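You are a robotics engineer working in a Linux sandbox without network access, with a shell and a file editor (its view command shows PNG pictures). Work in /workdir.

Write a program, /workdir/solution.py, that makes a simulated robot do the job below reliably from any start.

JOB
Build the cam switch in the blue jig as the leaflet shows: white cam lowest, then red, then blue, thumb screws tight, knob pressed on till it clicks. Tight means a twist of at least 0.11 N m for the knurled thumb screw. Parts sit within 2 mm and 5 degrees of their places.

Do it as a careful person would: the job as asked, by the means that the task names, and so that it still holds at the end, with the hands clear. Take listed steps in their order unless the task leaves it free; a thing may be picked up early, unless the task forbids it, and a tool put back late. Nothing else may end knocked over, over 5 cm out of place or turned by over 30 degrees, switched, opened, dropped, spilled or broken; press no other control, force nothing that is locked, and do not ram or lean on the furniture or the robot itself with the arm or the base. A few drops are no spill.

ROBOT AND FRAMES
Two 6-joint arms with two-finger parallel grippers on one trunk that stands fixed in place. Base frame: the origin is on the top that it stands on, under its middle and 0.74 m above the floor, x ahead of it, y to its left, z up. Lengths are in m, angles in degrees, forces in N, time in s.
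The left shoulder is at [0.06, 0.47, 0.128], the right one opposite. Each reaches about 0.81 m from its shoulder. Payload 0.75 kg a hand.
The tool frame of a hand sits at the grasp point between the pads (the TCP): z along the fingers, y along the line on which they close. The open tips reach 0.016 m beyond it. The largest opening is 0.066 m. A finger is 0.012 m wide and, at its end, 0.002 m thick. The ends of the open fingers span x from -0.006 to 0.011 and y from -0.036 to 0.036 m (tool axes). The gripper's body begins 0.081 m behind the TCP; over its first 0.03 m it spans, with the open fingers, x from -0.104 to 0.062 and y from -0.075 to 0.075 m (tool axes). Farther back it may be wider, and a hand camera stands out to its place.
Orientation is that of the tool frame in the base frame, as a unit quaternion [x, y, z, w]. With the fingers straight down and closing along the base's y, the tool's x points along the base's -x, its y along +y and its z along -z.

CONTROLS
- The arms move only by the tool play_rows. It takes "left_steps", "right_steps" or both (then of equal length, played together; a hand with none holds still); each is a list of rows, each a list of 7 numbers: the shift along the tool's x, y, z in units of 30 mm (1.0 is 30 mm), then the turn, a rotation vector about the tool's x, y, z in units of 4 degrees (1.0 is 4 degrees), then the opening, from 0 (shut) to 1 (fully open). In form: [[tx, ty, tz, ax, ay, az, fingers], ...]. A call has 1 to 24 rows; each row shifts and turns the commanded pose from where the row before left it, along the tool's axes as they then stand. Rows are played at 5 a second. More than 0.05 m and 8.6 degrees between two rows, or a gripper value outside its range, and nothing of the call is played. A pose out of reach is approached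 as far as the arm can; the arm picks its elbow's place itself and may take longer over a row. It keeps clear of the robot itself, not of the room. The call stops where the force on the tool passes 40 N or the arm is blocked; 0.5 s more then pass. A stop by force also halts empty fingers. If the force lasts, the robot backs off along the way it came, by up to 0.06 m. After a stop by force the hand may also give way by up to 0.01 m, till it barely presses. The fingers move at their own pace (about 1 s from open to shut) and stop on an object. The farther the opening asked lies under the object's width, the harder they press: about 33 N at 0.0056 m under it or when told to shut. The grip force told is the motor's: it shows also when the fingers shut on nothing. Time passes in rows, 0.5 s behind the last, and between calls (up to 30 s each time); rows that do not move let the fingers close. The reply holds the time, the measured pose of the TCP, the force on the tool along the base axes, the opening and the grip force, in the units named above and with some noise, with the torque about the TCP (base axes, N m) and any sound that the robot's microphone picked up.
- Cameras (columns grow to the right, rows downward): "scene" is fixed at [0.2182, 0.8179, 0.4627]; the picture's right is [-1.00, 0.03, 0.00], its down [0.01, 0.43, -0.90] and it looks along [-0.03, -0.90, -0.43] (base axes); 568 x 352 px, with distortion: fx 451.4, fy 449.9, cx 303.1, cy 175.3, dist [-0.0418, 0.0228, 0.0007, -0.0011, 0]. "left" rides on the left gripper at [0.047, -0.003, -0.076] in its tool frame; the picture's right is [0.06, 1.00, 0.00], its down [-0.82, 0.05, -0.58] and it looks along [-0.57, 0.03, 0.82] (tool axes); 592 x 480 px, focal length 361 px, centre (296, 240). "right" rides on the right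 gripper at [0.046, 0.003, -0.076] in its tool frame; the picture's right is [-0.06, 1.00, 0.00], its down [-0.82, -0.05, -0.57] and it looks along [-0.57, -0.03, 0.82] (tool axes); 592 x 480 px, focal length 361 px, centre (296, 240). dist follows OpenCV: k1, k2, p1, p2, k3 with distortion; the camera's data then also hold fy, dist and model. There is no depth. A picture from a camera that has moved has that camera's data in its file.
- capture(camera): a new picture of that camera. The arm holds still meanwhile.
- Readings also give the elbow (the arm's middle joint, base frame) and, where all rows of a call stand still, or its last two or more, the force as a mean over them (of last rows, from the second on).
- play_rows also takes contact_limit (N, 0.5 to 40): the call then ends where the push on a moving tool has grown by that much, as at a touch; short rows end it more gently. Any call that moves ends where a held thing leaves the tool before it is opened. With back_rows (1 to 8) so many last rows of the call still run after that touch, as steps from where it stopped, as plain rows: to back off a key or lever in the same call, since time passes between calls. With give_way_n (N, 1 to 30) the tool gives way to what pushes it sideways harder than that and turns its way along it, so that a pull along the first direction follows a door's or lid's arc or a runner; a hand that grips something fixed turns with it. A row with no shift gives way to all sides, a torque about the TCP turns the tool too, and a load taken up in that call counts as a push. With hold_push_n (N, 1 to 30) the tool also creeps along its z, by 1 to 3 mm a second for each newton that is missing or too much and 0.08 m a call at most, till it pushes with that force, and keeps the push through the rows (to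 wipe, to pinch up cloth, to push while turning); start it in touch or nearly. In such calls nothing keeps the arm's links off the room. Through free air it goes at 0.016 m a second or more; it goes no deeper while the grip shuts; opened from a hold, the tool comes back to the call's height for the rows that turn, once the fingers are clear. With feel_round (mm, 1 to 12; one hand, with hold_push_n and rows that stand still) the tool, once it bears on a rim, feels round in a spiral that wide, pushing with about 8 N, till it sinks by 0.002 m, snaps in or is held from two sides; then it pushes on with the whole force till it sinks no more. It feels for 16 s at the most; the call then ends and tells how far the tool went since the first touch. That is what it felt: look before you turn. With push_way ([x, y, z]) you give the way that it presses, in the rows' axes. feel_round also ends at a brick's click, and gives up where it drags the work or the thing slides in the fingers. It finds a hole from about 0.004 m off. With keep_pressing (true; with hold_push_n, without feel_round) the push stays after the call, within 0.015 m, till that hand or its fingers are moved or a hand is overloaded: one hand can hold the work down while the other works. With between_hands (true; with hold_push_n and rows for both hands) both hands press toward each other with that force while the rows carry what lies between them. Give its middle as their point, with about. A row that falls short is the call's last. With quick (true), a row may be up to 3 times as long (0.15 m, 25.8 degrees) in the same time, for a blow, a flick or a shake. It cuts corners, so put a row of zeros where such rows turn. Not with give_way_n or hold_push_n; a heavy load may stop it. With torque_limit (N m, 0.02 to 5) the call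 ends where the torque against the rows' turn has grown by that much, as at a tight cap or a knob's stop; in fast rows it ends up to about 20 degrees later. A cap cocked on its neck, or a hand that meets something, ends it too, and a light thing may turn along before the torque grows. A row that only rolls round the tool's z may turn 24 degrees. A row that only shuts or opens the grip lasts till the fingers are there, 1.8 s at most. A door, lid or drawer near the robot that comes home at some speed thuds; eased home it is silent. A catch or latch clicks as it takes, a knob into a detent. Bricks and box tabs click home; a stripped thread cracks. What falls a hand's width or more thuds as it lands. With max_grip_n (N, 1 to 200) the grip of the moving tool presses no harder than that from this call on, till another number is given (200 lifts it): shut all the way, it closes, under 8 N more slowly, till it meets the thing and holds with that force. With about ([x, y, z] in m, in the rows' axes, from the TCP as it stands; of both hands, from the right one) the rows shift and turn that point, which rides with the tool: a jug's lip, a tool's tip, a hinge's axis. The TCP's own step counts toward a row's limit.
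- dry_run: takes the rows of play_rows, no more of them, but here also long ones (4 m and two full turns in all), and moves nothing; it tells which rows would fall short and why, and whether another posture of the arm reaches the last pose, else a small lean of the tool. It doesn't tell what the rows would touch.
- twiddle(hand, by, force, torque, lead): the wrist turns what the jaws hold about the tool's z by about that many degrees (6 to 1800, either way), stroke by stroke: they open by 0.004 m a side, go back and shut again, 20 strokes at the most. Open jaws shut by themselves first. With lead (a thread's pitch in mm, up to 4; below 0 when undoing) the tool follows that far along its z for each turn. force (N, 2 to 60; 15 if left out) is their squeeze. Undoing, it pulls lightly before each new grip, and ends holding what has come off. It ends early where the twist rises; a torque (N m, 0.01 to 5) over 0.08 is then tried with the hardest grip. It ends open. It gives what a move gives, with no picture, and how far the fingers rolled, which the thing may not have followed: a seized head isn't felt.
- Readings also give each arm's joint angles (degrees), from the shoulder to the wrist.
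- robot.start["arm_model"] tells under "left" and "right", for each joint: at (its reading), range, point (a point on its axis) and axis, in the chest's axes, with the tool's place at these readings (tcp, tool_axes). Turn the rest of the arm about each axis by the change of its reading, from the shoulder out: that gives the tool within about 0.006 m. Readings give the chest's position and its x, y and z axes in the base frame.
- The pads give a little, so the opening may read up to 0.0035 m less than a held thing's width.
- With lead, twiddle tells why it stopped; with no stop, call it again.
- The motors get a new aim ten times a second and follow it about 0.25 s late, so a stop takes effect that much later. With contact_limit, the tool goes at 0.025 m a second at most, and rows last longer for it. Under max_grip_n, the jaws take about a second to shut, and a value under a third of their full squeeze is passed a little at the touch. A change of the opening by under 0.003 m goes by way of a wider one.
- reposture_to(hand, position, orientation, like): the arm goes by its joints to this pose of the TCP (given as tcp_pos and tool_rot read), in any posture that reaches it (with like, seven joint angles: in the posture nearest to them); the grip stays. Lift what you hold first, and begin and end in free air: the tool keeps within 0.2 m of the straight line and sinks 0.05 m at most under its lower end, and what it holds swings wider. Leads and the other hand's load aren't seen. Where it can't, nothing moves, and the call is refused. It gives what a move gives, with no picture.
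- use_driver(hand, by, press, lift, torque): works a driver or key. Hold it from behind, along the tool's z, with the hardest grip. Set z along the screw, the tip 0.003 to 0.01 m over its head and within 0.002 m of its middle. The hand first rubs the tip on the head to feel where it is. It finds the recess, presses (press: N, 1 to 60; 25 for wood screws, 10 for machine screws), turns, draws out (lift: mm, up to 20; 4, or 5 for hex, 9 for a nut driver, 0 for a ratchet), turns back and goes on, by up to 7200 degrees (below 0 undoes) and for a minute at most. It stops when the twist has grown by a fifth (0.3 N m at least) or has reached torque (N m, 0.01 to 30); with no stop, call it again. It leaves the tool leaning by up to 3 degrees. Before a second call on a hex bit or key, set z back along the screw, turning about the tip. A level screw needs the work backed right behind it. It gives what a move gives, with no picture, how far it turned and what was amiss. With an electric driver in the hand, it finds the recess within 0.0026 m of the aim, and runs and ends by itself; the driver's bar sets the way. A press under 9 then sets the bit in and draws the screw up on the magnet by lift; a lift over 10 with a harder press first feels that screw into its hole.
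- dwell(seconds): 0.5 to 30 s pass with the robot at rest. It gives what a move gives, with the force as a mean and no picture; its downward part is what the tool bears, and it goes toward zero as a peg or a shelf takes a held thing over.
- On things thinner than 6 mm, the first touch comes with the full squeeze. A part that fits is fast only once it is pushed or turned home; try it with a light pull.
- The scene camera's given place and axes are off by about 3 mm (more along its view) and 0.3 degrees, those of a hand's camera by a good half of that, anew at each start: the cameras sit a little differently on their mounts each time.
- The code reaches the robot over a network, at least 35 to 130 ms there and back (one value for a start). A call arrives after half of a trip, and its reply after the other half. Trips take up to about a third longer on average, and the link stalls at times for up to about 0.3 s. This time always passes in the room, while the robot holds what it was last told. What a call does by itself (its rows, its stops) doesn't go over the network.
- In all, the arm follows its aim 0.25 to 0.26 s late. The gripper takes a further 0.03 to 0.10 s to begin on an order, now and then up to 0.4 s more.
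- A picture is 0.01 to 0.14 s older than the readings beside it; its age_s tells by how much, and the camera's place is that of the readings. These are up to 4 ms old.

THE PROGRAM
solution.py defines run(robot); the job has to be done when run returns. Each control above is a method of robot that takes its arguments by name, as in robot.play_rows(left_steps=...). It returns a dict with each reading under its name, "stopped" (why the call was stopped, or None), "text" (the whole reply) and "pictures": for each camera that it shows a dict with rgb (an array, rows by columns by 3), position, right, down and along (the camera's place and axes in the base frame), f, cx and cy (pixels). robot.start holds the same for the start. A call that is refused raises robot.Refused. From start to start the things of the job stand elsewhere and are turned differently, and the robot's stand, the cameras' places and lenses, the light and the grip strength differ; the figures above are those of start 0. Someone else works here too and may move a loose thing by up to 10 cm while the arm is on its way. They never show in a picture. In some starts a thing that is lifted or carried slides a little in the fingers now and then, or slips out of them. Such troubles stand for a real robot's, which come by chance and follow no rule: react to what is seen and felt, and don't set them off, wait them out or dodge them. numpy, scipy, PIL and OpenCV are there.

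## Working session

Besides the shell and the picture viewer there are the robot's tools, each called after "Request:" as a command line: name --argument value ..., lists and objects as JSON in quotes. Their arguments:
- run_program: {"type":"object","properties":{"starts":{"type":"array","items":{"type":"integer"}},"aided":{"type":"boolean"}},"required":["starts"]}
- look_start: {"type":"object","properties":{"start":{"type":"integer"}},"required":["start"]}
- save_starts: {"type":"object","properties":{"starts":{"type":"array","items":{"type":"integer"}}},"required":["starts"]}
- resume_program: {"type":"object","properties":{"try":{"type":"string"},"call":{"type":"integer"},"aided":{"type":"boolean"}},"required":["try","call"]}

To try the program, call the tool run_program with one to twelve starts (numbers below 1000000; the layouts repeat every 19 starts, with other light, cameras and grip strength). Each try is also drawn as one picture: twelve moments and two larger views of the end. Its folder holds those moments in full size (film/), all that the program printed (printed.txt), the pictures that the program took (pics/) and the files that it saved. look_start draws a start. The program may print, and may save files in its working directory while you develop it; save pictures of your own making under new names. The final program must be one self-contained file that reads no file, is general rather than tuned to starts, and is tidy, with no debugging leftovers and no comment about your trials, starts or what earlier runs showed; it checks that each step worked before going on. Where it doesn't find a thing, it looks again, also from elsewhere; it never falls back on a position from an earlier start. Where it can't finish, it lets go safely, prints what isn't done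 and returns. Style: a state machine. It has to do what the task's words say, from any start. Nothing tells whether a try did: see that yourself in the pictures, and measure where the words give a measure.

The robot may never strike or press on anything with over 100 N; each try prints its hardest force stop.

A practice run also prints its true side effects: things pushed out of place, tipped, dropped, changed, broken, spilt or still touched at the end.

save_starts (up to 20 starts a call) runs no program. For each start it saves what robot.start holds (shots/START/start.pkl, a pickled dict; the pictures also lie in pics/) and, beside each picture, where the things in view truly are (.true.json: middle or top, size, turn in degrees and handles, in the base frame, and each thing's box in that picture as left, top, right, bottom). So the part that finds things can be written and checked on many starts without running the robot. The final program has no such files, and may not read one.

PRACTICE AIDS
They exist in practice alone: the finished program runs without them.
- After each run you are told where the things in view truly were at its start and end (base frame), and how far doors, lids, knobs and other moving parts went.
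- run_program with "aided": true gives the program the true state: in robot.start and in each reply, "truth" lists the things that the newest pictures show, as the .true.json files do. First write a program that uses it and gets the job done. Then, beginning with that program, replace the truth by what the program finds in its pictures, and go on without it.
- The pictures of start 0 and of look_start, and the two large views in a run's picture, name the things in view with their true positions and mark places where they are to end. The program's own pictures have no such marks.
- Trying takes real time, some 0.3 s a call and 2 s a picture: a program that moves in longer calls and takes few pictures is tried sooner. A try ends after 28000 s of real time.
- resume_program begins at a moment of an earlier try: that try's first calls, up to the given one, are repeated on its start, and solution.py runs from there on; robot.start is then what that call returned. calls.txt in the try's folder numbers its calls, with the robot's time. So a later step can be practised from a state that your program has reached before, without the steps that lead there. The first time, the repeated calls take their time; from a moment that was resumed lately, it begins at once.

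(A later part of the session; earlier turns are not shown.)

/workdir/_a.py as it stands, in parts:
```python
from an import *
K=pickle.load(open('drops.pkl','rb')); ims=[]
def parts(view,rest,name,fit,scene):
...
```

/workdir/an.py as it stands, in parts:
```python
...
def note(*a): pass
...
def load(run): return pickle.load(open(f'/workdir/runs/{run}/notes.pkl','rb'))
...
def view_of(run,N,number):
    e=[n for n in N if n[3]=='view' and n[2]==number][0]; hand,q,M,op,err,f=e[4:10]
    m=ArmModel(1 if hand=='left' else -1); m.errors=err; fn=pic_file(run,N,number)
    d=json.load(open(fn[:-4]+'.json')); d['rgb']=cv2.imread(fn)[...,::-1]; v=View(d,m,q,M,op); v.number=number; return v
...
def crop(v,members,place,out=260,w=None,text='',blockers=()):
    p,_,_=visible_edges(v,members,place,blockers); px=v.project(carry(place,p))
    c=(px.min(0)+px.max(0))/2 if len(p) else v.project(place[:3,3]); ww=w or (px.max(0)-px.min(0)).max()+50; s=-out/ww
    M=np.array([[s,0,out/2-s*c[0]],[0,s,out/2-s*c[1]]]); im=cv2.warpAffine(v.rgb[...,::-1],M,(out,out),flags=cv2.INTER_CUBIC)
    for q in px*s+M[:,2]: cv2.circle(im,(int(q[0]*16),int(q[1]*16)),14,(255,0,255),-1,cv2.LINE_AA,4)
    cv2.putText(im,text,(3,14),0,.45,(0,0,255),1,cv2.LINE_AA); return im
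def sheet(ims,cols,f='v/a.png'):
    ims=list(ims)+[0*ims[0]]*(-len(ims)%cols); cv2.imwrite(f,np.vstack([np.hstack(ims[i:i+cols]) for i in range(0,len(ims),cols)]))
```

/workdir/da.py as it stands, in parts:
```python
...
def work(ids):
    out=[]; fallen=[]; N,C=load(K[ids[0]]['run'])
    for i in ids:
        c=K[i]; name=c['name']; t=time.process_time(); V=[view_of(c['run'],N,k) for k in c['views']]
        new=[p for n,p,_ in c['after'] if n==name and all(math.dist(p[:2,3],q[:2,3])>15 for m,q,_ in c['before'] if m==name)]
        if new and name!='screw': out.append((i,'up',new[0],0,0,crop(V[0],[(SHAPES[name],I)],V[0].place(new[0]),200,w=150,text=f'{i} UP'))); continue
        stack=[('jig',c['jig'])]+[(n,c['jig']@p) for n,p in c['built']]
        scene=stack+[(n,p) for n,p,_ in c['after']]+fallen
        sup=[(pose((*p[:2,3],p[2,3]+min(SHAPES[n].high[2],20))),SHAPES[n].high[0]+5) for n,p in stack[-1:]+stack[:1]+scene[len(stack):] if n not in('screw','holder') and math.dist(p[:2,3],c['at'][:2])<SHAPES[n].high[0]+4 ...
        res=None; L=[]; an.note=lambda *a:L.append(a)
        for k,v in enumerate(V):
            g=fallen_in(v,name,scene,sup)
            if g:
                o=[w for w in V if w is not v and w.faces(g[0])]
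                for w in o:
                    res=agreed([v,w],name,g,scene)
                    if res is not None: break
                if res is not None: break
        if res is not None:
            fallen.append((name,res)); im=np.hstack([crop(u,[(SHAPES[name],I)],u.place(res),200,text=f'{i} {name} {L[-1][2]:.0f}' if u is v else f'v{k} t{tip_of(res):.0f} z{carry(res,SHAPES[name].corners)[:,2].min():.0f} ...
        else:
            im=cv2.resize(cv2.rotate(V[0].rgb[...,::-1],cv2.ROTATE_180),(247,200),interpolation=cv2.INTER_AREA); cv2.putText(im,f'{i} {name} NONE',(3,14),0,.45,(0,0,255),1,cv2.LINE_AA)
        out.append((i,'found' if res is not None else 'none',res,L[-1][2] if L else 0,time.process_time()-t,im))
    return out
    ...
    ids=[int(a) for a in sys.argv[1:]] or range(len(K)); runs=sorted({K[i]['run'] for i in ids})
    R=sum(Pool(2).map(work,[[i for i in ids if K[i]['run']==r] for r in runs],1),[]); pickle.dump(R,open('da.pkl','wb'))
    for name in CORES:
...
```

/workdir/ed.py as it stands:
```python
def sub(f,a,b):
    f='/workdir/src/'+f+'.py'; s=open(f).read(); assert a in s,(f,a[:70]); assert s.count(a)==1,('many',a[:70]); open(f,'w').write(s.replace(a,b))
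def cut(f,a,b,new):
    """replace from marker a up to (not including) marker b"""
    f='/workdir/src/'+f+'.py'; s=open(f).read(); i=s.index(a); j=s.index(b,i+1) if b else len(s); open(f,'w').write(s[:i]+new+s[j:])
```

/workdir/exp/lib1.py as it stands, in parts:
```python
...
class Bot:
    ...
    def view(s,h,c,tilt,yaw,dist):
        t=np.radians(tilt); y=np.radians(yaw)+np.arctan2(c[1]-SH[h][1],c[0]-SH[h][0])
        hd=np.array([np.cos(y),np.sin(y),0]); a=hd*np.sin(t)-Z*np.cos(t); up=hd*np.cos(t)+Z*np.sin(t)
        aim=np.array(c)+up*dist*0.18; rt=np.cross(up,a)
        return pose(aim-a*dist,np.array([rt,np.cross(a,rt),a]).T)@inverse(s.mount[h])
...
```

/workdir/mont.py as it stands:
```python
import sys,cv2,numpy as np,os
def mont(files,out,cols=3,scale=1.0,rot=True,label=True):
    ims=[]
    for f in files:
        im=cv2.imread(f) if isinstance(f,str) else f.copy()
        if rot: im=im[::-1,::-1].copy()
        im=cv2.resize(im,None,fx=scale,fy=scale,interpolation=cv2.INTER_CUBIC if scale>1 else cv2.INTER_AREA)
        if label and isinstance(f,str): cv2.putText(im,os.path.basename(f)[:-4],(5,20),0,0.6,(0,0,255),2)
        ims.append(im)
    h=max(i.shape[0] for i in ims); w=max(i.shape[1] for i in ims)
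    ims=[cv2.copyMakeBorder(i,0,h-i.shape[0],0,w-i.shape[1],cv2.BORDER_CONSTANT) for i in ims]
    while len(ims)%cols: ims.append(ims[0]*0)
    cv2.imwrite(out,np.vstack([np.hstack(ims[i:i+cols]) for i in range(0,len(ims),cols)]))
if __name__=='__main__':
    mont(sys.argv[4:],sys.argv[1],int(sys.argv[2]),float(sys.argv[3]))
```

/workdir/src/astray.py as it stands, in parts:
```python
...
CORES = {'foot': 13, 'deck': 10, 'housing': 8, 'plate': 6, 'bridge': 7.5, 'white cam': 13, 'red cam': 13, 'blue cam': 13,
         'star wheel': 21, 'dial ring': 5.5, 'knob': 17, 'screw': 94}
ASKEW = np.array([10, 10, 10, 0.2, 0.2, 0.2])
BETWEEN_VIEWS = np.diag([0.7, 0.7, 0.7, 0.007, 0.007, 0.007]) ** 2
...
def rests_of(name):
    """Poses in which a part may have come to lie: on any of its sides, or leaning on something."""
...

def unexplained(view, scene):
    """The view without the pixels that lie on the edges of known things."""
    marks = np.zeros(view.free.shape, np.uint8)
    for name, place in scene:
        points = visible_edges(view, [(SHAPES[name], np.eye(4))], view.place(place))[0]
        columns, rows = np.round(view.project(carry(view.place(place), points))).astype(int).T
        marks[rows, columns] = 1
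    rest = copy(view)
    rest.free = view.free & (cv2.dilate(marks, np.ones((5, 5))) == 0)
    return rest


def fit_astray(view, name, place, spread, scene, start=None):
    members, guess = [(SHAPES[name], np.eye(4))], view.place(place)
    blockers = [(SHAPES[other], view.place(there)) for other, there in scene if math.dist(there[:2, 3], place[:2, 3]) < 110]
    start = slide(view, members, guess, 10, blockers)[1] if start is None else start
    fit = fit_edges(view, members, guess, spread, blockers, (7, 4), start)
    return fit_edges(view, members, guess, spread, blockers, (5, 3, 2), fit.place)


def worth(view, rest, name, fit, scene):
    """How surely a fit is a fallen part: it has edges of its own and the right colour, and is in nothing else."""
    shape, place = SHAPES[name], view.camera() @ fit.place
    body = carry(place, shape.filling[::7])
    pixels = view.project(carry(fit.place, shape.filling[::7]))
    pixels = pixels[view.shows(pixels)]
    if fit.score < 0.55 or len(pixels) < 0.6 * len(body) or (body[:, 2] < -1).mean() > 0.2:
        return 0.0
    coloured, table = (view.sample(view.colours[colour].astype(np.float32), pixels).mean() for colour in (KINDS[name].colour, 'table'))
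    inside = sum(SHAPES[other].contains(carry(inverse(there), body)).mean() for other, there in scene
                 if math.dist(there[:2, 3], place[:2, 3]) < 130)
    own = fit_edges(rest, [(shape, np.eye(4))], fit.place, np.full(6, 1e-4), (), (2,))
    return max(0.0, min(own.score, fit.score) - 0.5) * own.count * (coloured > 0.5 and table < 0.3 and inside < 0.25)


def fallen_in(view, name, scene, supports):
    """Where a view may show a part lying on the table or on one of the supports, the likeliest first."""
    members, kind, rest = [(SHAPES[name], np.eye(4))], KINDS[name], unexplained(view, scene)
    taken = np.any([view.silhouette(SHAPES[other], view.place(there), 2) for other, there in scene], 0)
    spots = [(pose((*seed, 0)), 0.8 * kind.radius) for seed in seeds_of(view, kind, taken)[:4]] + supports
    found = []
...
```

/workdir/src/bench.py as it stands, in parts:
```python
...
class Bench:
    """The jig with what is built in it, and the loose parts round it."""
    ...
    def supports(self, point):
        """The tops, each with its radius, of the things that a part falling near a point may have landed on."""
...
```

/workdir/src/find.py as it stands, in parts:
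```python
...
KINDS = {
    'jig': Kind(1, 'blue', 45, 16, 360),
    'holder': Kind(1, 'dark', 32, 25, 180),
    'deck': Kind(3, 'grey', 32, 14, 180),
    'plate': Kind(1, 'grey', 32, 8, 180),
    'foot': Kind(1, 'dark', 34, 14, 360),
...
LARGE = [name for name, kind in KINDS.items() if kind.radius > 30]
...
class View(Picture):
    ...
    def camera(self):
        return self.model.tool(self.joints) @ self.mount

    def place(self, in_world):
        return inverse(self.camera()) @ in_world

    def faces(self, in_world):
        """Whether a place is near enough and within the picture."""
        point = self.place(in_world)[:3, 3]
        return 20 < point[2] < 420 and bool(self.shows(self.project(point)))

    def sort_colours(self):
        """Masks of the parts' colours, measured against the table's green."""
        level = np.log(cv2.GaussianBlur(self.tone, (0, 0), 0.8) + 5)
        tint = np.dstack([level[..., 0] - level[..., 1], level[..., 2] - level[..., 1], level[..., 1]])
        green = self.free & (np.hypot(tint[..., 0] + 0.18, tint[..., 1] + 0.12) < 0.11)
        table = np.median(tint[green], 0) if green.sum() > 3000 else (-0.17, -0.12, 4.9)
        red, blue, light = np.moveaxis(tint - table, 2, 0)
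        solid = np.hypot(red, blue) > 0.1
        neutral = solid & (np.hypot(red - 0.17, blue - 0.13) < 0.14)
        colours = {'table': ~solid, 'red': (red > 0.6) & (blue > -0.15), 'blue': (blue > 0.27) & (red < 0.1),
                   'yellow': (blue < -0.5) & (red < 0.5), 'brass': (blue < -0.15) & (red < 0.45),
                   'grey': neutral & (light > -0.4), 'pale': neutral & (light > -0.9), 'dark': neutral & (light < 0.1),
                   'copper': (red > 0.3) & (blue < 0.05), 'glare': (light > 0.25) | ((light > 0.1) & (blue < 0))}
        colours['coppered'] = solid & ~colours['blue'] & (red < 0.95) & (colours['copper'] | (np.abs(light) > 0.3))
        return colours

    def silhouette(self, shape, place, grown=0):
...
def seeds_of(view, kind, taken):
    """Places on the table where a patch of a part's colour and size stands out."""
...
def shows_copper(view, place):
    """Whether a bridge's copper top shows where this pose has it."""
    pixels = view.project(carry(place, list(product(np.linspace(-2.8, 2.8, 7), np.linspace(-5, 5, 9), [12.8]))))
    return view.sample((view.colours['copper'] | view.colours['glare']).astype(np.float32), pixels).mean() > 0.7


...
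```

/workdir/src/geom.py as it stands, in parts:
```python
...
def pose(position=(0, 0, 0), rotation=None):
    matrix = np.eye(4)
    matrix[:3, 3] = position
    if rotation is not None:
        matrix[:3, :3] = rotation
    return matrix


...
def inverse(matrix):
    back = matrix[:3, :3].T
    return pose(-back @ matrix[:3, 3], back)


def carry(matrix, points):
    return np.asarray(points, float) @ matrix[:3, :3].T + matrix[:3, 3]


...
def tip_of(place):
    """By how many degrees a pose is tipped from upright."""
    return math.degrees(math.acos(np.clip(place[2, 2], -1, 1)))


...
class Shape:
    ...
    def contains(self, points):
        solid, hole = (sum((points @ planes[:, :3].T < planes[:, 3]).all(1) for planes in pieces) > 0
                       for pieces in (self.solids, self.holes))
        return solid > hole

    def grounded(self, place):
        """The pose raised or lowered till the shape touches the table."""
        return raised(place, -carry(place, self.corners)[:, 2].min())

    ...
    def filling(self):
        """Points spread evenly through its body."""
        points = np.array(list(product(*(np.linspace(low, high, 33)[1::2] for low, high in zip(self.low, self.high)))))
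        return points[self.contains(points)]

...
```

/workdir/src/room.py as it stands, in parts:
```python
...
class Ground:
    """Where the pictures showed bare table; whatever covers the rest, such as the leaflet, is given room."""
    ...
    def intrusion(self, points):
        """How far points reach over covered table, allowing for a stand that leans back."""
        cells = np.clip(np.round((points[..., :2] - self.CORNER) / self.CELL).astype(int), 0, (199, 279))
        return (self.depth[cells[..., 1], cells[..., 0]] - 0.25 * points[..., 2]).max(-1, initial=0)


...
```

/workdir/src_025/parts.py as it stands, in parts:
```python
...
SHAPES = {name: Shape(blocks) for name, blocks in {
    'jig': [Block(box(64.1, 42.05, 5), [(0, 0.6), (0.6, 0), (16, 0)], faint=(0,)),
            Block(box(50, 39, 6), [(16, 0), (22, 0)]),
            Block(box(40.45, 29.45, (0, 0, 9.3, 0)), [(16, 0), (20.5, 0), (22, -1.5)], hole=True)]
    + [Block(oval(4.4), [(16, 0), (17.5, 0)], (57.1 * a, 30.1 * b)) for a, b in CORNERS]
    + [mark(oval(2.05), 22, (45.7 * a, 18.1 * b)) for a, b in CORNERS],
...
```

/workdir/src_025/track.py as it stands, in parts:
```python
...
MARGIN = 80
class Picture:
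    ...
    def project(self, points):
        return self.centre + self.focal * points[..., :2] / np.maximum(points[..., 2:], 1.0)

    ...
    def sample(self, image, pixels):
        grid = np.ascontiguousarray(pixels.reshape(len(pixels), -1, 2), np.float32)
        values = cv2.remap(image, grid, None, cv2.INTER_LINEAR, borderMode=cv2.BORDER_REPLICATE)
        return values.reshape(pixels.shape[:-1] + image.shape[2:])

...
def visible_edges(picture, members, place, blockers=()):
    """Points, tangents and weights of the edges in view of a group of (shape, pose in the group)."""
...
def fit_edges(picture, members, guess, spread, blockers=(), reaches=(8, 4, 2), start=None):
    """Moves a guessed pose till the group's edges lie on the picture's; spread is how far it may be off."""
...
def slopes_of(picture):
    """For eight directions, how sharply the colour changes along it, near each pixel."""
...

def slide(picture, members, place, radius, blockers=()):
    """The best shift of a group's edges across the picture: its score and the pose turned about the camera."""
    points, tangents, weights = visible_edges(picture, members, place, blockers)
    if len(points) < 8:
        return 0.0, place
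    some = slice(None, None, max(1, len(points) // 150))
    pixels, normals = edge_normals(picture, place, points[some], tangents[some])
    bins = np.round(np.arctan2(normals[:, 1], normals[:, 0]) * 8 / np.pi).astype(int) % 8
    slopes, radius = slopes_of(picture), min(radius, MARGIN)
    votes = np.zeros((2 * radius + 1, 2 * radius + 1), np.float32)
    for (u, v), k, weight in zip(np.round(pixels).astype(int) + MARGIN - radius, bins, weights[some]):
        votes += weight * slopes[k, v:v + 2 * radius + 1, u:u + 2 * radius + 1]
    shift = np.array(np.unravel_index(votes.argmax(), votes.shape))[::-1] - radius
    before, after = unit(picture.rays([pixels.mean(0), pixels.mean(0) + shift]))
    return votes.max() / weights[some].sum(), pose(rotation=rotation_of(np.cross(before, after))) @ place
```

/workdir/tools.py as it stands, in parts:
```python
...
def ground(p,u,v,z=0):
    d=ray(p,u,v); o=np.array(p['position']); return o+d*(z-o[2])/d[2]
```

```bash
cd /workdir && cat an.py | head -80; cat da.out | tail -15; cat src/devtools.py
```

```text
"""an.py RUN [steps a-b] [-v]: timeline.   show(): overlays"""
import pickle,sys,glob,json,os
for f_ in ('geom','kin','model','track','parts','find','astray','arm','room','bench','job'): exec(open(f'/workdir/src/{f_}.py').read())
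s_=open('/workdir/pmodels.py').read(); exec(s_[s_.index('def loadpic'):])
from mont import mont
np.set_printoptions(linewidth=220,suppress=True,precision=1)
I=np.eye(4)
def note(*a): pass
def note_fit(*a): pass
def dq(s): return np.r_[s[:3],np.degrees(s[3:])]
def load(run): return pickle.load(open(f'/workdir/runs/{run}/notes.pkl','rb'))
def pic_file(run,N,number):
    fs=sorted((f for f in glob.glob(f'/workdir/runs/{run}/pics/*.png') if not os.path.basename(f).startswith('000')),key=lambda f:int(os.path.basename(f).split('_')[0]))
    return fs[[n[2] for n in N if n[3] in('view','extra')].index(number)]
def view_of(run,N,number):
    e=[n for n in N if n[3]=='view' and n[2]==number][0]; hand,q,M,op,err,f=e[4:10]
    m=ArmModel(1 if hand=='left' else -1); m.errors=err; fn=pic_file(run,N,number)
    d=json.load(open(fn[:-4]+'.json')); d['rgb']=cv2.imread(fn)[...,::-1]; v=View(d,m,q,M,op); v.number=number; return v
def render(run,N,number,out=480,full=False,only=None,w=None):
    v=view_of(run,N,number); F=[n for n in N if n[3]=='fit' and n[5]==number and (only is None or n[4] in only)]; px=[]; c=np.array([296,240.]); ww=592
    for n in F:
        p,t,_=visible_edges(v,[(SHAPES[a],b) for a,b in n[6]],n[7],[(SHAPES[a],b) for a,b in n[10]]); px.append(v.project(carry(n[7],p)))
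        if n[4] in ('held','placed','screw') and len(p) and not full: c=(px[-1].min(0)+px[-1].max(0))/2; ww=w or max(220,(px[-1].max(0)-px[-1].min(0)).max()+60)
    s=-out/ww; M=np.array([[s,0,out/2-s*c[0]],[0,s,out/2-s*c[1]]])
    im=cv2.warpAffine(v.rgb[...,::-1],M,(out,out),flags=cv2.INTER_CUBIC); im=(255*(im/255.)**0.7).astype(np.uint8)
    for n,p in zip(F,px):
        col={'held':(255,0,255),'placed':(255,0,255),'stack':(0,255,255)}.get(n[4],(0,128,255))
        for q in (p*s+M[:,2])[::1 if ww<400 else 2]: cv2.circle(im,(int(q[0]*16),int(q[1]*16)),10,col,-1,cv2.LINE_AA,4)
    cv2.putText(im,f'{run[4:]} #{number} '+' '.join(f'{n[4][:5]} {n[8]:.2f}' for n in F[:3]),(4,16),0,.5,(0,0,255),1,cv2.LINE_AA)
    return im
def timeline(run,lo=0,hi=99,verbose=False):
    N,C=load(run); line=''
    for n in N:
        st,k,c,w=n[:4]; a=n[4:]
        if not lo<=k<=hi: continue
        if w=='state': print(line); line=f'[{k} {st} t{a[0]:.0f} c{c}]'
        elif w=='fit':
            if a[0] in ('held','stack','placed','screw'): line+=f' #{a[1]}{a[0]} {a[4]:.2f}/{a[5]:.0f}'+(f'{dq(a[7])}' if a[0]!='stack' or verbose else '')
        elif w=='plan': line+=f' cost {a[0]:.1f} {a[1]} {a[2]} at {a[3][:2,3].round()} tilt {np.degrees(np.arccos(-a[4][2,2])):.0f} w{a[5]} o{a[6]}'
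        elif w=='settle':
            line+=f' s{a[1]}{dq(a[2]) if verbose else round(float(np.linalg.norm(a[2][:2])),1)}' if verbose else f' s{np.linalg.norm(a[2][:2]):.1f}'+(f'@{a[3]:.0f}' if len(a)>3 and a[1]==0 else '')
        elif w=='align': line+=f' AL{dq(a[0])}'
        elif w=='sink': line+=f' sink{a[1]:.1f}>{a[2][2]:.1f}F{a[3][2]:.0f}'
        elif w=='grip': line+=f' grip {a[0]:.1f} {a[1]} {dq(a[2])}'
        elif w=='keyed': line+=f' key{np.round(np.array(a[1])*100)}'
        elif w in ('view','lag','step','map','saved'): pass
        elif w=='mount': line+=f' mount {a[1]:.2f}{dq(a[2])[:3]}'
        else: line+=f' {w} '+' '.join(f'{x:.1f}' if isinstance(x,float) else str(x) for x in a)
    print(line)
if __name__=='__main__':
    r=(sys.argv[2] if len(sys.argv)>2 else '0-99').split('-'); timeline(sys.argv[1],int(r[0]),int(r[-1]),'-v' in sys.argv)
def crop(v,members,place,out=260,w=None,text='',blockers=()):
    p,_,_=visible_edges(v,members,place,blockers); px=v.project(carry(place,p))
    c=(px.min(0)+px.max(0))/2 if len(p) else v.project(place[:3,3]); ww=w or (px.max(0)-px.min(0)).max()+50; s=-out/ww
    M=np.array([[s,0,out/2-s*c[0]],[0,s,out/2-s*c[1]]]); im=cv2.warpAffine(v.rgb[...,::-1],M,(out,out),flags=cv2.INTER_CUBIC)
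    for q in px*s+M[:,2]: cv2.circle(im,(int(q[0]*16),int(q[1]*16)),14,(255,0,255),-1,cv2.LINE_AA,4)
    cv2.putText(im,text,(3,14),0,.45,(0,0,255),1,cv2.LINE_AA); return im
def sheet(ims,cols,f='v/a.png'):
    ims=list(ims)+[0*ims[0]]*(-len(ims)%cols); cv2.imwrite(f,np.vstack([np.hstack(ims[i:i+cols]) for i in range(0,len(ims),cols)]))
deck  25p:209 68p:215(1,-0)
housing  4p:130(4,-1) 18p:101(3,0) 37p:-- 48p:141(3,-0) 76p:114 86p:74(2,0) 97p:116(2,-0) 116p:139(5,0)
plate  8p:142(5,-0) 29p:104(2,0) 49p:131(2,0) 79p:111(1,0) 111p:111(5,0) 124p:71(1,2)
bridge  6t:36(6,17) 7t:24(303,2) 10s:21 11t:17(1,81) 12t:-- 21s:-- 22t:31(2,16) 26t:23 30p:39(2,-4) 35p:34(5,10) 39p:25(5,0) 40t:30(5,5) 44t:12(3,64) 52s:-- 53t:36(2,-6) 55p:20(2,71) 71p:37(3,-4) 72t:24(5,11) 74s:41(6,-177) 81t:-- 84p:-- 88p:24(6,86) 95p:28(3,6) 98t:25(4,2) 107t:29(5,5) 114t:37(5,2) 115t:30(6,3) 119t:30(2,3) 123s:--
white cam  33t:35 43t:25(2,1) 82t:-- 93t:36 117s:24
red cam  1t:28(6,1) 73t:41(5,0) 91s:-- 100t:42(7,1) 112s:-- 125t:33(2,0)
blue cam  47s:12 63s:31 65p:36(4,-0) 94t:33(3,1) 106s:-- 127t:37
star wheel  0t:-- 36s:-- 69s:-- 80s:-- 96s:-- 99t:52(5,-0) 109t:53(7,0) 120p:49(3,-0)
dial ring  57p:-- 101s:22 128s:--
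knob  9t:68 16s:-- 23t:41 41s:16 46t:-- 58s:-- 70t:62 85s:46 90t:52 103p:47 110t:--
screw  3t:37 5s:22 14t:-- 15t:-- 27p:36 31s:34 32p:14 38t:36 42t:-- 50t:-- 56t:-- 60t:-- 66p:-- 67p:25 75t:-- 77p:19 87p:39 89p:-- 102t:17 104t:-- 108t:-- 113t:30 118t:11 122t:--
time 9.834841811 37.34490894300001

import pickle, time, traceback, sys
NOTES=[]; VIEWS=[]; STATE=['',0]; CALLS=[]; SAVED=None
def note(*a): NOTES.append((STATE[0],STATE[1],len(CALLS),*a))
def note_view(arm,view):
    view.number=len(CALLS); note('view',arm.hand,view.joints,view.mount,arm.opening(),arm.model.errors.copy(),view.focal)
def note_fit(view,what,members,fit,blockers,extra):
    nm={id(s):n for n,s in SHAPES.items()}
    note('fit',what,view.number,[(nm.get(id(s)),p) for s,p in members],fit.place,fit.score,fit.count,[(nm.get(id(s)),p) for s,p in blockers],extra)
def note_state(b,state):
    STATE[:]=state.__name__,len(b.bench.built); note('state',b.link.reading['time'],time.process_time())
    if state.__name__ in ('choose','give_up','finish'):
        note('map',b.bench.jig,[(t.name,t.pose,dict(t.votes)) for t in b.bench.things],list(b.bench.built),[(a.model.errors.copy(),a.lags.copy(),a.mount) for a in b.arms],b.bench.ground.depth.astype(np.float16) if not b.bench.built else None)
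    if state.__name__=='choose' and not b.attempts and not b.turnings:
        ms=[a.model for a in b.arms]; g=b.bench.ground
        note('saved',dict(sight=[(ms.index(s[0]),*s[1:]) for s in b.bench.calibration.sightings],jig=b.bench.jig,things=[(t.name,t.pose,dict(t.votes)) for t in b.bench.things],built=list(b.bench.built),
            arms=[(a.model.errors.copy(),a.lags.copy(),a.mount,a.aim,a.sure_of_aim,a.grip) for a in b.arms],ground=(np.packbits(g.green),np.packbits(g.covered))))
def restore(robot,S):
    Arm.measure_mount=lambda s,p:None; pics=robot.start.get('pictures') or {}
    if pics: robot.start['pictures']={h:list(pics.values())[0] for h in ('left','right')}
    b=Builder(robot); B=b.bench; B.calibration.jig=S['jig']; B.built=S['built']
    B.calibration.sightings=[(b.arms[s[0]].model,*s[1:]) for s in S['sight']]
    for n,p,v in S['things']: t=Thing(n,p); t.votes=v; B.things.append(t)
    for a,s in zip(b.arms,S['arms']): a.model.errors,a.lags,a.mount,a.aim,a.sure_of_aim,a.grip=s
    B.ground.green,B.ground.covered=[np.unpackbits(x).reshape(280,200)>0 for x in S['ground']]
    b.screws=[Screw(p) for n,p in B.built if n=='screw']
    for s in b.screws: s.turned=RUN_DOWN
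    b.survey=b.choose; b.run()
def note_plan(b):
    p=b.plan; note('plan',p.cost,p.arm.hand,p.thing.name,p.thing.pose,p.hold.taking,p.hold.width,p.opening,p.seat,p.hold.cost)
class Recorder:
    def __init__(s,robot): s.robot=robot; s.start=robot.start; s.Refused=robot.Refused
    def __getattr__(s,name):
        def call(**k):
            CALLS.append([name,k,None]); r=getattr(s.robot,name)(**k); CALLS[-1][2]={a:b for a,b in r.items() if a not in ('pictures',) and (a!='text' or name not in ('play_rows','capture'))}; return r
        return call
_run=run
def run(robot):
    try: restore(Recorder(robot),SAVED) if SAVED else _run(Recorder(robot))
    except Exception: print(traceback.format_exc()[-350:]); note('error',traceback.format_exc())
    pickle.dump((NOTES,CALLS),open('notes.pkl','wb')); print(STATE)
def note_truth(b):
    if 'truth' in b.link.reading and len(b.screws)==1:
        b.link.call('capture',camera='scene'); note('extra')
        b.link.call('capture',camera=[a for a in b.arms if a is not b.plan.arm][0].hand); note('extra')
def dev_end(b):
    B=b.bench; out=[]
    for k,s in list(enumerate(STEPS))[len(B.built):]:
        B.built=[(x.name,upright(x.seat)) for x in STEPS[:k]]; c=len(CALLS); t=time.process_time()
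        p=b.first_feasible(b.plans(B.named(s.name)))
        if p is None: out.append(f'{s.name}:NONE{[t_.pose[:2,3].round().tolist() for t_ in B.named(s.name)]}/{len(CALLS)-c}')
        else:
            note('feas',k,p.cost,p.arm.hand,p.thing.pose,tuple(p.hold),len(CALLS)-c,time.process_time()-t); B.things.remove(p.thing)
            if p.cost>90 or len(CALLS)-c>30: out.append(f'{s.name}{p.thing.pose[:2,3].round().tolist()}:{p.cost:.0f}/{len(CALLS)-c}')
    print(*out); B.built=[]
    return None
```

```bash
cd /workdir && export OMP_NUM_THREADS=1 && cat > _e.py <<'E'
from an import *
K=pickle.load(open('drops.pkl','rb')); R={r[0]:r for r in pickle.load(open('da.pkl','rb'))}; ims=[]
for i in [6,11,22,44,55,74,88,10,3,38,87,113,99,109,9,33]:
    c=K[i]; N,C=load(c['run']); v=view_of(c['run'],N,c['views'][0]); p=R[i][2]
    if p is None: continue
    cpx=v.project(carry(v.place(p),(CORES[c['name']]-(30 if c['name']=='screw' else 0))*Z)); ww=200 if c['name']=='screw' else 90; out=200; s=-out/ww
    M=np.array([[s,0,out/2-s*cpx[0]],[0,s,out/2-s*cpx[1]]])
    im=cv2.warpAffine(v.rgb[...,::-1],M,(out,out),flags=cv2.INTER_CUBIC); cv2.putText(im,str(i),(3,14),0,.45,(0,0,255),1)
    L=np.zeros_like(v.rgb); L[v.colours['pale']]=(200,200,200); L[v.colours['dark']&~v.colours['grey']]=(90,90,90); L[v.colours['brass']]=(0,200,200); L[v.colours['copper']]=(0,100,255); L[v.colours['table']]=(0,80,0)
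    ims.append(np.vstack([im,cv2.warpAffine(L,M,(out,out),flags=cv2.INTER_NEAREST)]))
sheet(ims,8)
E
python _e.py
```

```text
(no output)
```

View /workdir/v/a.png

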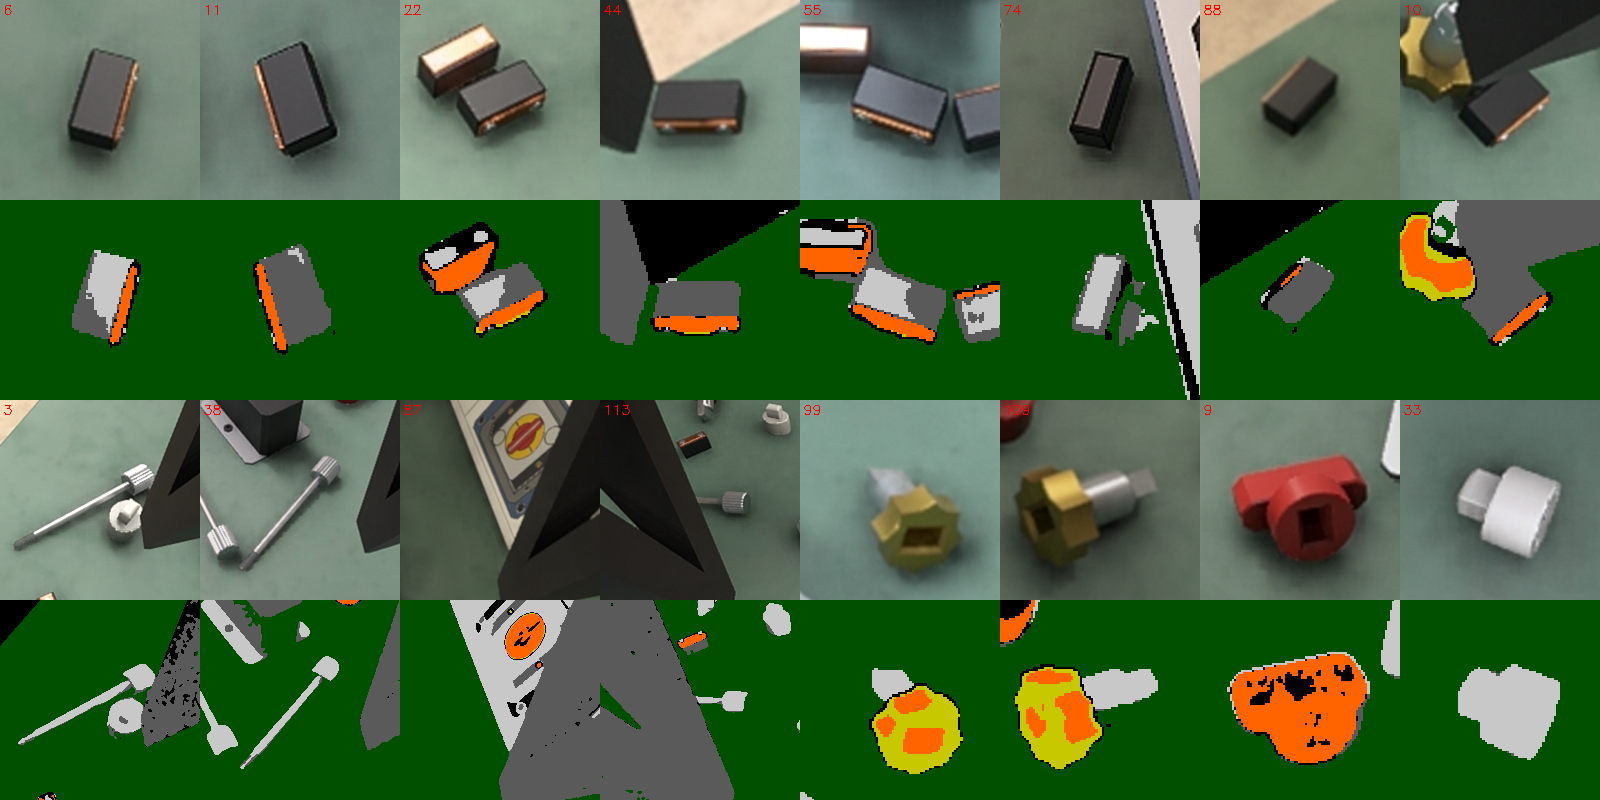

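```bash
cd /workdir && export OMP_NUM_THREADS=1 && cp -r src src_026a && python - <<'E'
from ed import *
sub('track','def slide(picture, members, place, radius, blockers=()):','def slide(picture, members, place, radius, blockers=(), bonus=0):')
sub('track',"""    slopes, radius = slopes_of(picture), min(radius, MARGIN)
    votes = np.zeros((2 * radius + 1, 2 * radius + 1), np.float32)
""","""    slopes, radius = slopes_of(picture), min(radius, MARGIN)
    votes = np.full((2 * radius + 1, 2 * radius + 1), bonus * weights[some].sum(), np.float32)
""")
sub('find',"""        return colours
""","""        colours['shiny'] = colours['copper'] | colours['glare']
        return colours
""")
sub('find',"view.sample((view.colours['copper'] | view.colours['glare']).astype(np.float32), pixels)","view.sample(view.colours['shiny'].astype(np.float32), pixels)")
s=open('src/astray.py').read()
a=s.index('def unexplained')
s=s[:a]+'''def unexplained(view, scene):
    """The view without the pixels that lie on the edges of known things."""
    marks = np.zeros(view.free.shape, np.uint8)
    for name, place in scene:
        points = visible_edges(view, [(SHAPES[name], np.eye(4))], view.place(place))[0]
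        columns, rows = np.round(view.project(carry(view.place(place), points))).astype(int).T
        marks[rows, columns] = 1
    rest = copy(view)
    rest.free = view.free & (cv2.dilate(marks, np.ones((5, 5))) == 0)
    return rest


def coats_of(name):
    """The convex pieces of a part, each as its corners and its colour."""
    pieces = [block.rings.reshape(-1, 3) for block in SHAPES[name].blocks]
    if name == 'bridge':
        return [(pieces[0], 'dark'), (pieces[0] * (0.8, 0.95, 0.15) + 11.5 * Z, 'shiny')]
    return [(piece, 'pale' if name == 'star wheel' and k else KINDS[name].colour) for k, piece in enumerate(pieces)]


def colour_match(view, name, place, radius=0):
    """For each shift across the picture, how well a part's colours fill its outline and end there, from 0 to 1."""
    coats = sorted(((carry(place, piece), colour) for piece, colour in coats_of(name)), key=lambda coat: -np.linalg.norm(coat[0].mean(0)))
    outlines = [np.clip(np.round(view.project(piece)), -MARGIN, view.size + MARGIN).astype(np.int32) for piece, _ in coats]
    low, high = np.vstack(outlines).min(0) - 6, np.vstack(outlines).max(0) + 7
    colours, painted = sorted({colour for _, colour in coats}), np.zeros((high - low)[::-1], np.uint8)
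    for outline, (_, colour) in zip(outlines, coats):
        cv2.fillConvexPoly(painted, cv2.convexHull(outline - low), 1 + colours.index(colour))
    grown, match = cv2.dilate(np.float32(painted > 0), np.ones((11, 11))), 0
    for k, colour in enumerate(colours):
        seen = cv2.warpAffine(np.uint8(view.colours[colour] & view.free), np.c_[np.eye(2), radius - low], (high - low + 2 * radius).tolist())
        inside, near = (cv2.matchTemplate(np.float32(seen), np.float32(mask), cv2.TM_CCORR) for mask in (painted == k + 1, grown))
        slight = 0.02 * (painted > 0).sum() + 1
        match += (2 * inside + slight) / ((painted == k + 1).sum() + near + slight) / len(colours)
    return match


def fit_astray(view, name, place, spread, scene, start=None):
    members, guess = [(SHAPES[name], np.eye(4))], view.place(place)
    blockers = [(SHAPES[other], view.place(there)) for other, there in scene if math.dist(there[:2, 3], place[:2, 3]) < 110]
    start = slide(view, members, guess, 12, blockers, colour_match(view, name, guess, 12))[1] if start is None else start
    fit = fit_edges(view, members, guess, spread, blockers, (6, 4), start)
    return fit_edges(view, members, guess, spread, blockers, (4, 3, 2), fit.place)


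def lying_still(place):
    """How surely a pose is known when the part rests on the table: it can only slide and turn there."""
    axes = np.kron(np.eye(2), place[:3, :3])
    return axes.T @ np.diag(1 / np.square([10, 10, 1, 0.03, 0.03, 0.2])) @ axes


def worth(view, rest, name, fit, scene):
    """How surely a fit is a fallen part: it has edges of its own and the right colours, and is in nothing else."""
    shape, place = SHAPES[name], view.camera() @ fit.place
    body = carry(place, shape.filling[::7])
    if fit.score < 0.5 or (body[:, 2] < -2).mean() > 0.2:
        return 0.0
    inside = sum(SHAPES[other].contains(carry(inverse(there), body)).mean() for other, there in scene
                 if math.dist(there[:2, 3], place[:2, 3]) < 130)
    own = visible_edges(rest, [(shape, np.eye(4))], fit.place)[2].sum() / visible_edges(view, [(shape, np.eye(4))], fit.place)[2].sum()
    note('worth', fit.score, colour_match(view, name, fit.place).item(), own, inside)  #dev
    return fit.score * colour_match(view, name, fit.place).item() * min(1, own / 0.6) * (inside < 0.25)


def fallen_in(view, name, scene, supports, ground):
    """Guesses at how a part lies on the table or on one of the supports: a list for each place, the likeliest first."""
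    members, kind, rest = [(SHAPES[name], np.eye(4))], KINDS[name], unexplained(view, scene)
    taken = np.any([view.silhouette(SHAPES[other], view.place(there), 2) for other, there in scene], 0)
    seeds = [pose((*seed, 0)) for seed in seeds_of(view, kind, taken) if ground.intrusion(np.r_[seed, 0][None]) < 15]
    found = []
    for spot, radius in [(seed, 0.8 * kind.radius) for seed in seeds[:4]] + supports:
        if not view.faces(spot):
            continue
        reach = min(int(radius * view.focal / view.place(spot)[2, 3]) + 2, MARGIN)
        guesses = [view.place(spot @ place) for place in rests_of(name)]
        tries = sorted(((*slide(rest, members, guess, reach, (), colour_match(view, name, guess, reach)), guess)
                        for guess in guesses), key=lambda tried: -tried[0])
        for _, start, guess in tries[:10]:
            place = view.camera() @ start
            spread = ASKEW
            if not spot[2, 3] and name not in LARGE:
                place = pose((*place[:2, 3], 0)) @ (view.camera() @ guess) @ pose()
                place = SHAPES[name].grounded(pose(place[:3, 3] * 0 + (view.camera() @ start)[:3, 3], (view.camera() @ guess)[:3, :3]))
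                spread = lying_still(place)
            fit = fit_astray(view, name, place, spread, scene, start)
            found.append((worth(view, rest, name, fit, scene), view.camera() @ fit.place))
    groups = []
    for value, place in sorted(found, key=lambda entry: -entry[0]):
        near = [group for group in groups if math.dist(*(carry(there, CORES[name] * Z) for there in (place, group[0]))) < 30]
        if value > 0.3 and near:
            near[0].append(place)
        elif value > 0.3:
            groups.append([place])
    return [group[:6] for group in groups]


def agreed(views, name, guesses, scene):
    """The pose that two views both bear out, refined from the best of some guesses; or None."""
    rests, found = [unexplained(view, scene) for view in views], []
    for place in guesses:
        spread, values = ASKEW, [0, 0]
        for k in (0, 1, 0, 1):
            fit = fit_astray(views[k], name, place, spread, scene)
            place, values[k] = views[k].camera() @ fit.place, worth(views[k], rests[k], name, fit, scene)
            spread = np.linalg.inv(4 * np.linalg.inv(fit.information) + BETWEEN_VIEWS)
        found.append((math.prod(values) ** 0.5, place))
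    value, place = max(found, key=lambda entry: entry[0])
    note('agreed', name, value, place)  #dev
    return place if value > 0.35 else None
'''
s=s.replace("""                place = pose((*place[:2, 3], 0)) @ (view.camera() @ guess) @ pose()
                place = SHAPES[name].grounded(pose(place[:3, 3] * 0 + (view.camera() @ start)[:3, 3], (view.camera() @ guess)[:3, :3]))
""","""                place = SHAPES[name].grounded(pose(place[:3, 3], (view.camera() @ guess)[:3, :3]))
""")
open('src/astray.py','w').write(s)
s=open('da.py').read()
s=s.replace("""        sup=[(pose((*p[:2,3],p[2,3]+min(SHAPES[n].high[2],20))),SHAPES[n].high[0]+5) for n,p in stack[-1:]+stack[:1]+scene[len(stack):] if n not in('screw','holder') and math.dist(p[:2,3],c['at'][:2])<SHAPES[n].high[0]+45]
""","""        class B:
            def stack(s): return stack
            def scene(s): return scene
        sup=Bench.supports(B(),c['at'])
""").replace("fallen=[]; N,C=load(K[ids[0]]['run'])","fallen=[]; N,C=load(K[ids[0]]['run']); G=Ground(); G.depth=[n for n in N if n[3]=='map'][0][8].astype(np.float32)")
s=s.replace("""            g=fallen_in(v,name,scene,sup)
            if g:
""","""            for g in fallen_in(v,name,scene,sup,G)[:2]:
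""").replace("""                if res is not None: break
        if res is not None:
            fallen""","""                if res is not None: break
            if res is not None: break
        L=[l for l in L if l[0]=='agreed']
        if res is not None:
            fallen""").replace("{L[-1][2]:.0f}","{100*L[-1][2]:.0f}").replace("L[-1][2] if L else 0","100*L[-1][2] if L else 0")
s=s.replace("""    R=sum(Pool(2)""","""    ids=[i for i in ids if len(sys.argv)>1 or K[i]['name'] not in('plate','deck')]
    R=sum(Pool(2)""")
open('da.py','w').write(s)
E
time python da.py 6 11 22 44 55 74 88 10 3 38 14 15 31 32 42 50 16 36 58 91 128 112 57 106 2>&1 | tail -20
```

```text
bridge  6t:64(6,17) 10s:77 11t:63(2,2) 22t:64(3,9) 44t:57(4,8) 55p:61(1,5) 74s:60(4,-3) 88p:55(6,85)
red cam  91s:52 112s:--
blue cam  106s:--
star wheel  36s:--
dial ring  57p:-- 128s:--
knob  16s:-- 58s:--
screw  3t:64 14t:-- 15t:-- 31s:65 38t:64 32p:36 42t:54 50t:44
time 13.660610265291668 34.134324304
real	2m48.580s
user	5m26.603s
sys	0m2.792s
```

View /workdir/v/d0.png

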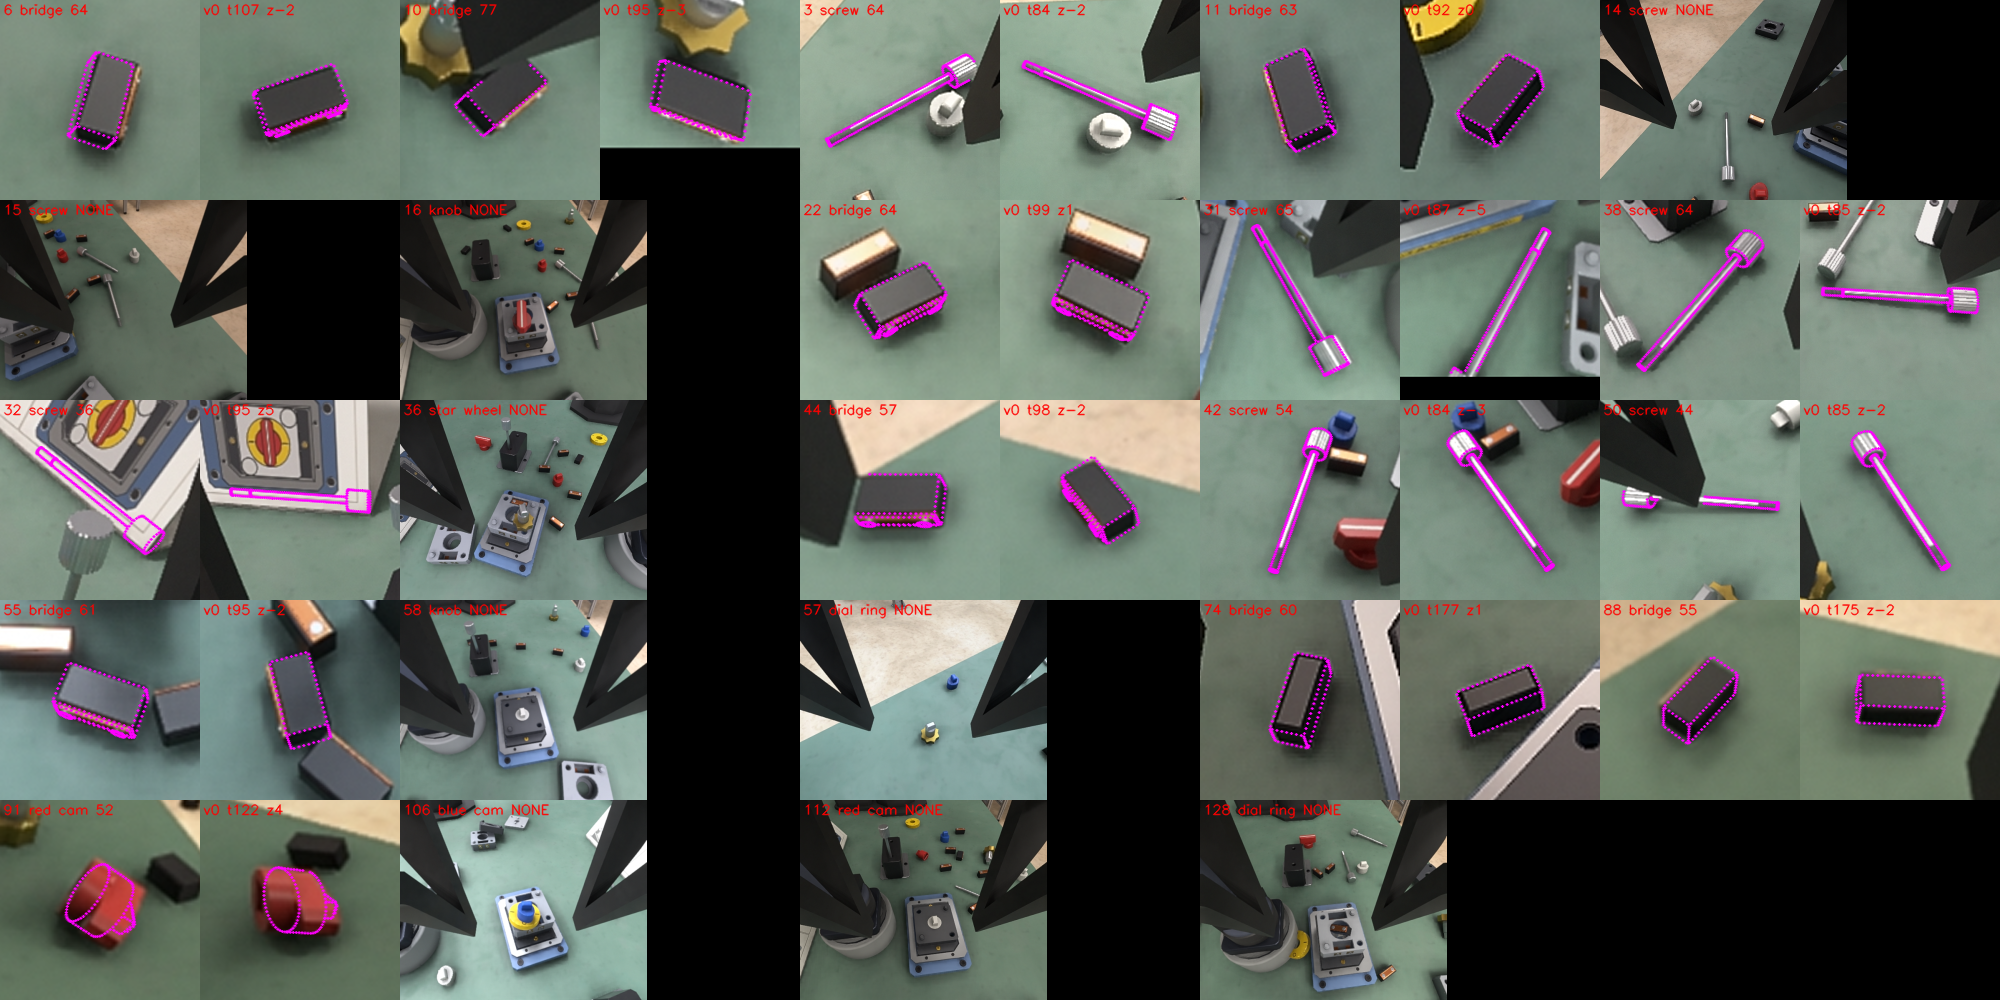

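```bash
cd /workdir && export OMP_NUM_THREADS=1 && cat > _a.py <<'E'
from an import *
import an
K=pickle.load(open('drops.pkl','rb')); ims=[]; L=[]
w0=an.worth
def w(view,rest,name,fit,scene):
    M=[]; an.note=lambda *a:M.append(a); r=w0(view,rest,name,fit,scene); L.append((fit.score*colour_match(view,name,fit.place).item(),r,fit,M[-1][1:] if M else (fit.score,))); return r
an.worth=w
for i in map(int,sys.argv[1:]):
    c=K[i]; name=c['name']; N,C=load(c['run']); G=Ground(); G.depth=[n for n in N if n[3]=='map'][0][8].astype(np.float32)
    stack=[('jig',c['jig'])]+[(n,c['jig']@p) for n,p in c['built']]; scene=stack+[(n,p) for n,p,_ in c['after']]
    class B:
        def stack(s): return stack
        def scene(s): return scene
    sup=Bench.supports(B(),c['at'])
    for k in c['views'][:2]:
        view=view_of(c['run'],N,k); L.clear(); g=fallen_in(view,name,scene,sup,G); L.sort(key=lambda l:-l[0])
        taken = np.any([view.silhouette(SHAPES[o], view.place(t), 2) for o, t in scene], 0)
        print(i,name,k,'seeds',seeds_of(view,KINDS[name],taken).round().tolist()[:5],'sup',len(sup),[len(x) for x in g])
        for l in L[:2]:
            p=view.camera()@l[2].place; print('   ',round(l[0],2),round(l[1],2),np.round(l[3],2).tolist(),p[:3,3].round(),round(tip_of(p)))
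        if L: ims.append(crop(view,[(SHAPES[name],I)],L[0][2].place,250,w=260 if name=='screw' else 150,text=f'{i} {k}'))
sheet(ims,7)
E
python _a.py 14 15 16 36 106 88 6
```

```text
14 screw 207 seeds [[233.0, 93.0], [249.0, 63.0], [213.0, 115.0]] sup 3 [2]
    0.57 0.57 [0.63, 0.91, 0.77, 0.21] [263.  38.   2.] 83
    0.53 0.0 [0.57, 0.92, 0.76, 0.38] [263.  38.   1.] 85
14 screw 210 seeds [[230.0, 96.0], [240.0, 76.0], [254.0, 50.0]] sup 3 []
    0.62 0.0 [0.67, 0.92, 0.78, 0.46] [264.  38.   1.] 86
    0.58 0.0 [0.63, 0.92, 0.73, 0.48] [264.  38.   2.] 87
15 screw 235 seeds [[238.0, 25.0], [236.0, 83.0], [224.0, -47.0], [258.0, 41.0], [230.0, -17.0]] sup 1 []
    0.32 0.0 [0.39] [223. -71.   2.] 86
    0.32 0.0 [0.39] [223. -71.   2.] 86
15 screw 238 seeds [[237.0, 28.0], [-15.0, 76.0], [237.0, 84.0], [211.0, 136.0], [259.0, 42.0]] sup 1 []
    0.68 0.0 [0.75, 0.9, 0.59, 0.29] [260.  45.   2.] 88
    0.67 0.0 [0.74, 0.9, 0.6, 0.28] [262.  42.   2.] 86
16 knob 268 seeds [] sup 2 []
    0.49 0.13 [0.57, 0.86, 0.16, 0.03] [107. -31.  52.] 14
    0.36 0.0 [0.46] [107. -33.  63.] 176
16 knob 271 seeds [] sup 2 []
    0.33 0.0 [0.43] [ 96. -41.  41.] 61
    0.32 0.0 [0.41] [102. -31.  38.] 28
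36 star wheel 295 seeds [] sup 3 []
    0.5 0.24 [0.77, 0.65, 0.29, 0.0] [177.  30.  54.] 1
    0.5 0.24 [0.77, 0.65, 0.28, 0.0] [177.  30.  55.] 1
36 star wheel 298 seeds [] sup 3 []
    0.32 0.0 [0.48] [186.  27.  22.] 30
    0.3 0.0 [0.46] [192.  24.  22.] 1
106 blue cam 399 seeds [] sup 2 [1]
    0.71 0.0 [0.85, 0.84, 0.23, 0.82] [187. -25.  40.] 168
    0.7 0.0 [0.82, 0.85, 0.16, 0.34] [184. -29.  49.] 178
106 blue cam 402 seeds [] sup 2 []
    0.74 0.2 [0.82, 0.91, 0.16, 0.0] [174. -44.  61.] 12
    0.73 0.18 [0.81, 0.91, 0.15, 0.0] [174. -44.  61.] 12
88 bridge 228 seeds [[324.0, 233.0], [354.0, 369.0], [352.0, 305.0], [352.0, 419.0]] sup 2 [6]
    0.43 0.43 [0.87, 0.49, 1.0, 0.0] [319. 230.   4.] 91
    0.43 0.43 [0.87, 0.49, 1.0, 0.0] [319. 230.   4.] 91
88 bridge 231 seeds [[323.0, 232.0], [271.0, 182.0]] sup 2 [6]
    0.7 0.7 [0.78, 0.89, 1.0, 0.0] [323. 232.  13.] 178
    0.7 0.7 [0.78, 0.89, 1.0, 0.0] [323. 232.  13.] 178
6 bridge 294 seeds [[216.0, 229.0], [360.0, 331.0], [360.0, 309.0], [216.0, -33.0], [266.0, -47.0]] sup 1 [6, 4]
    0.67 0.67 [0.76, 0.88, 1.0, 0.0] [222. 234.  13.] 92
    0.67 0.67 [0.79, 0.84, 1.0, 0.0] [223. 232.   5.] 90
6 bridge 297 seeds [[215.0, 230.0], [353.0, 240.0]] sup 1 [6]
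    0.7 0.7 [0.84, 0.84, 1.0, 0.0] [223. 233.   6.] 86
    0.69 0.69 [0.83, 0.83, 1.0, 0.0] [223. 233.   6.] 87
```

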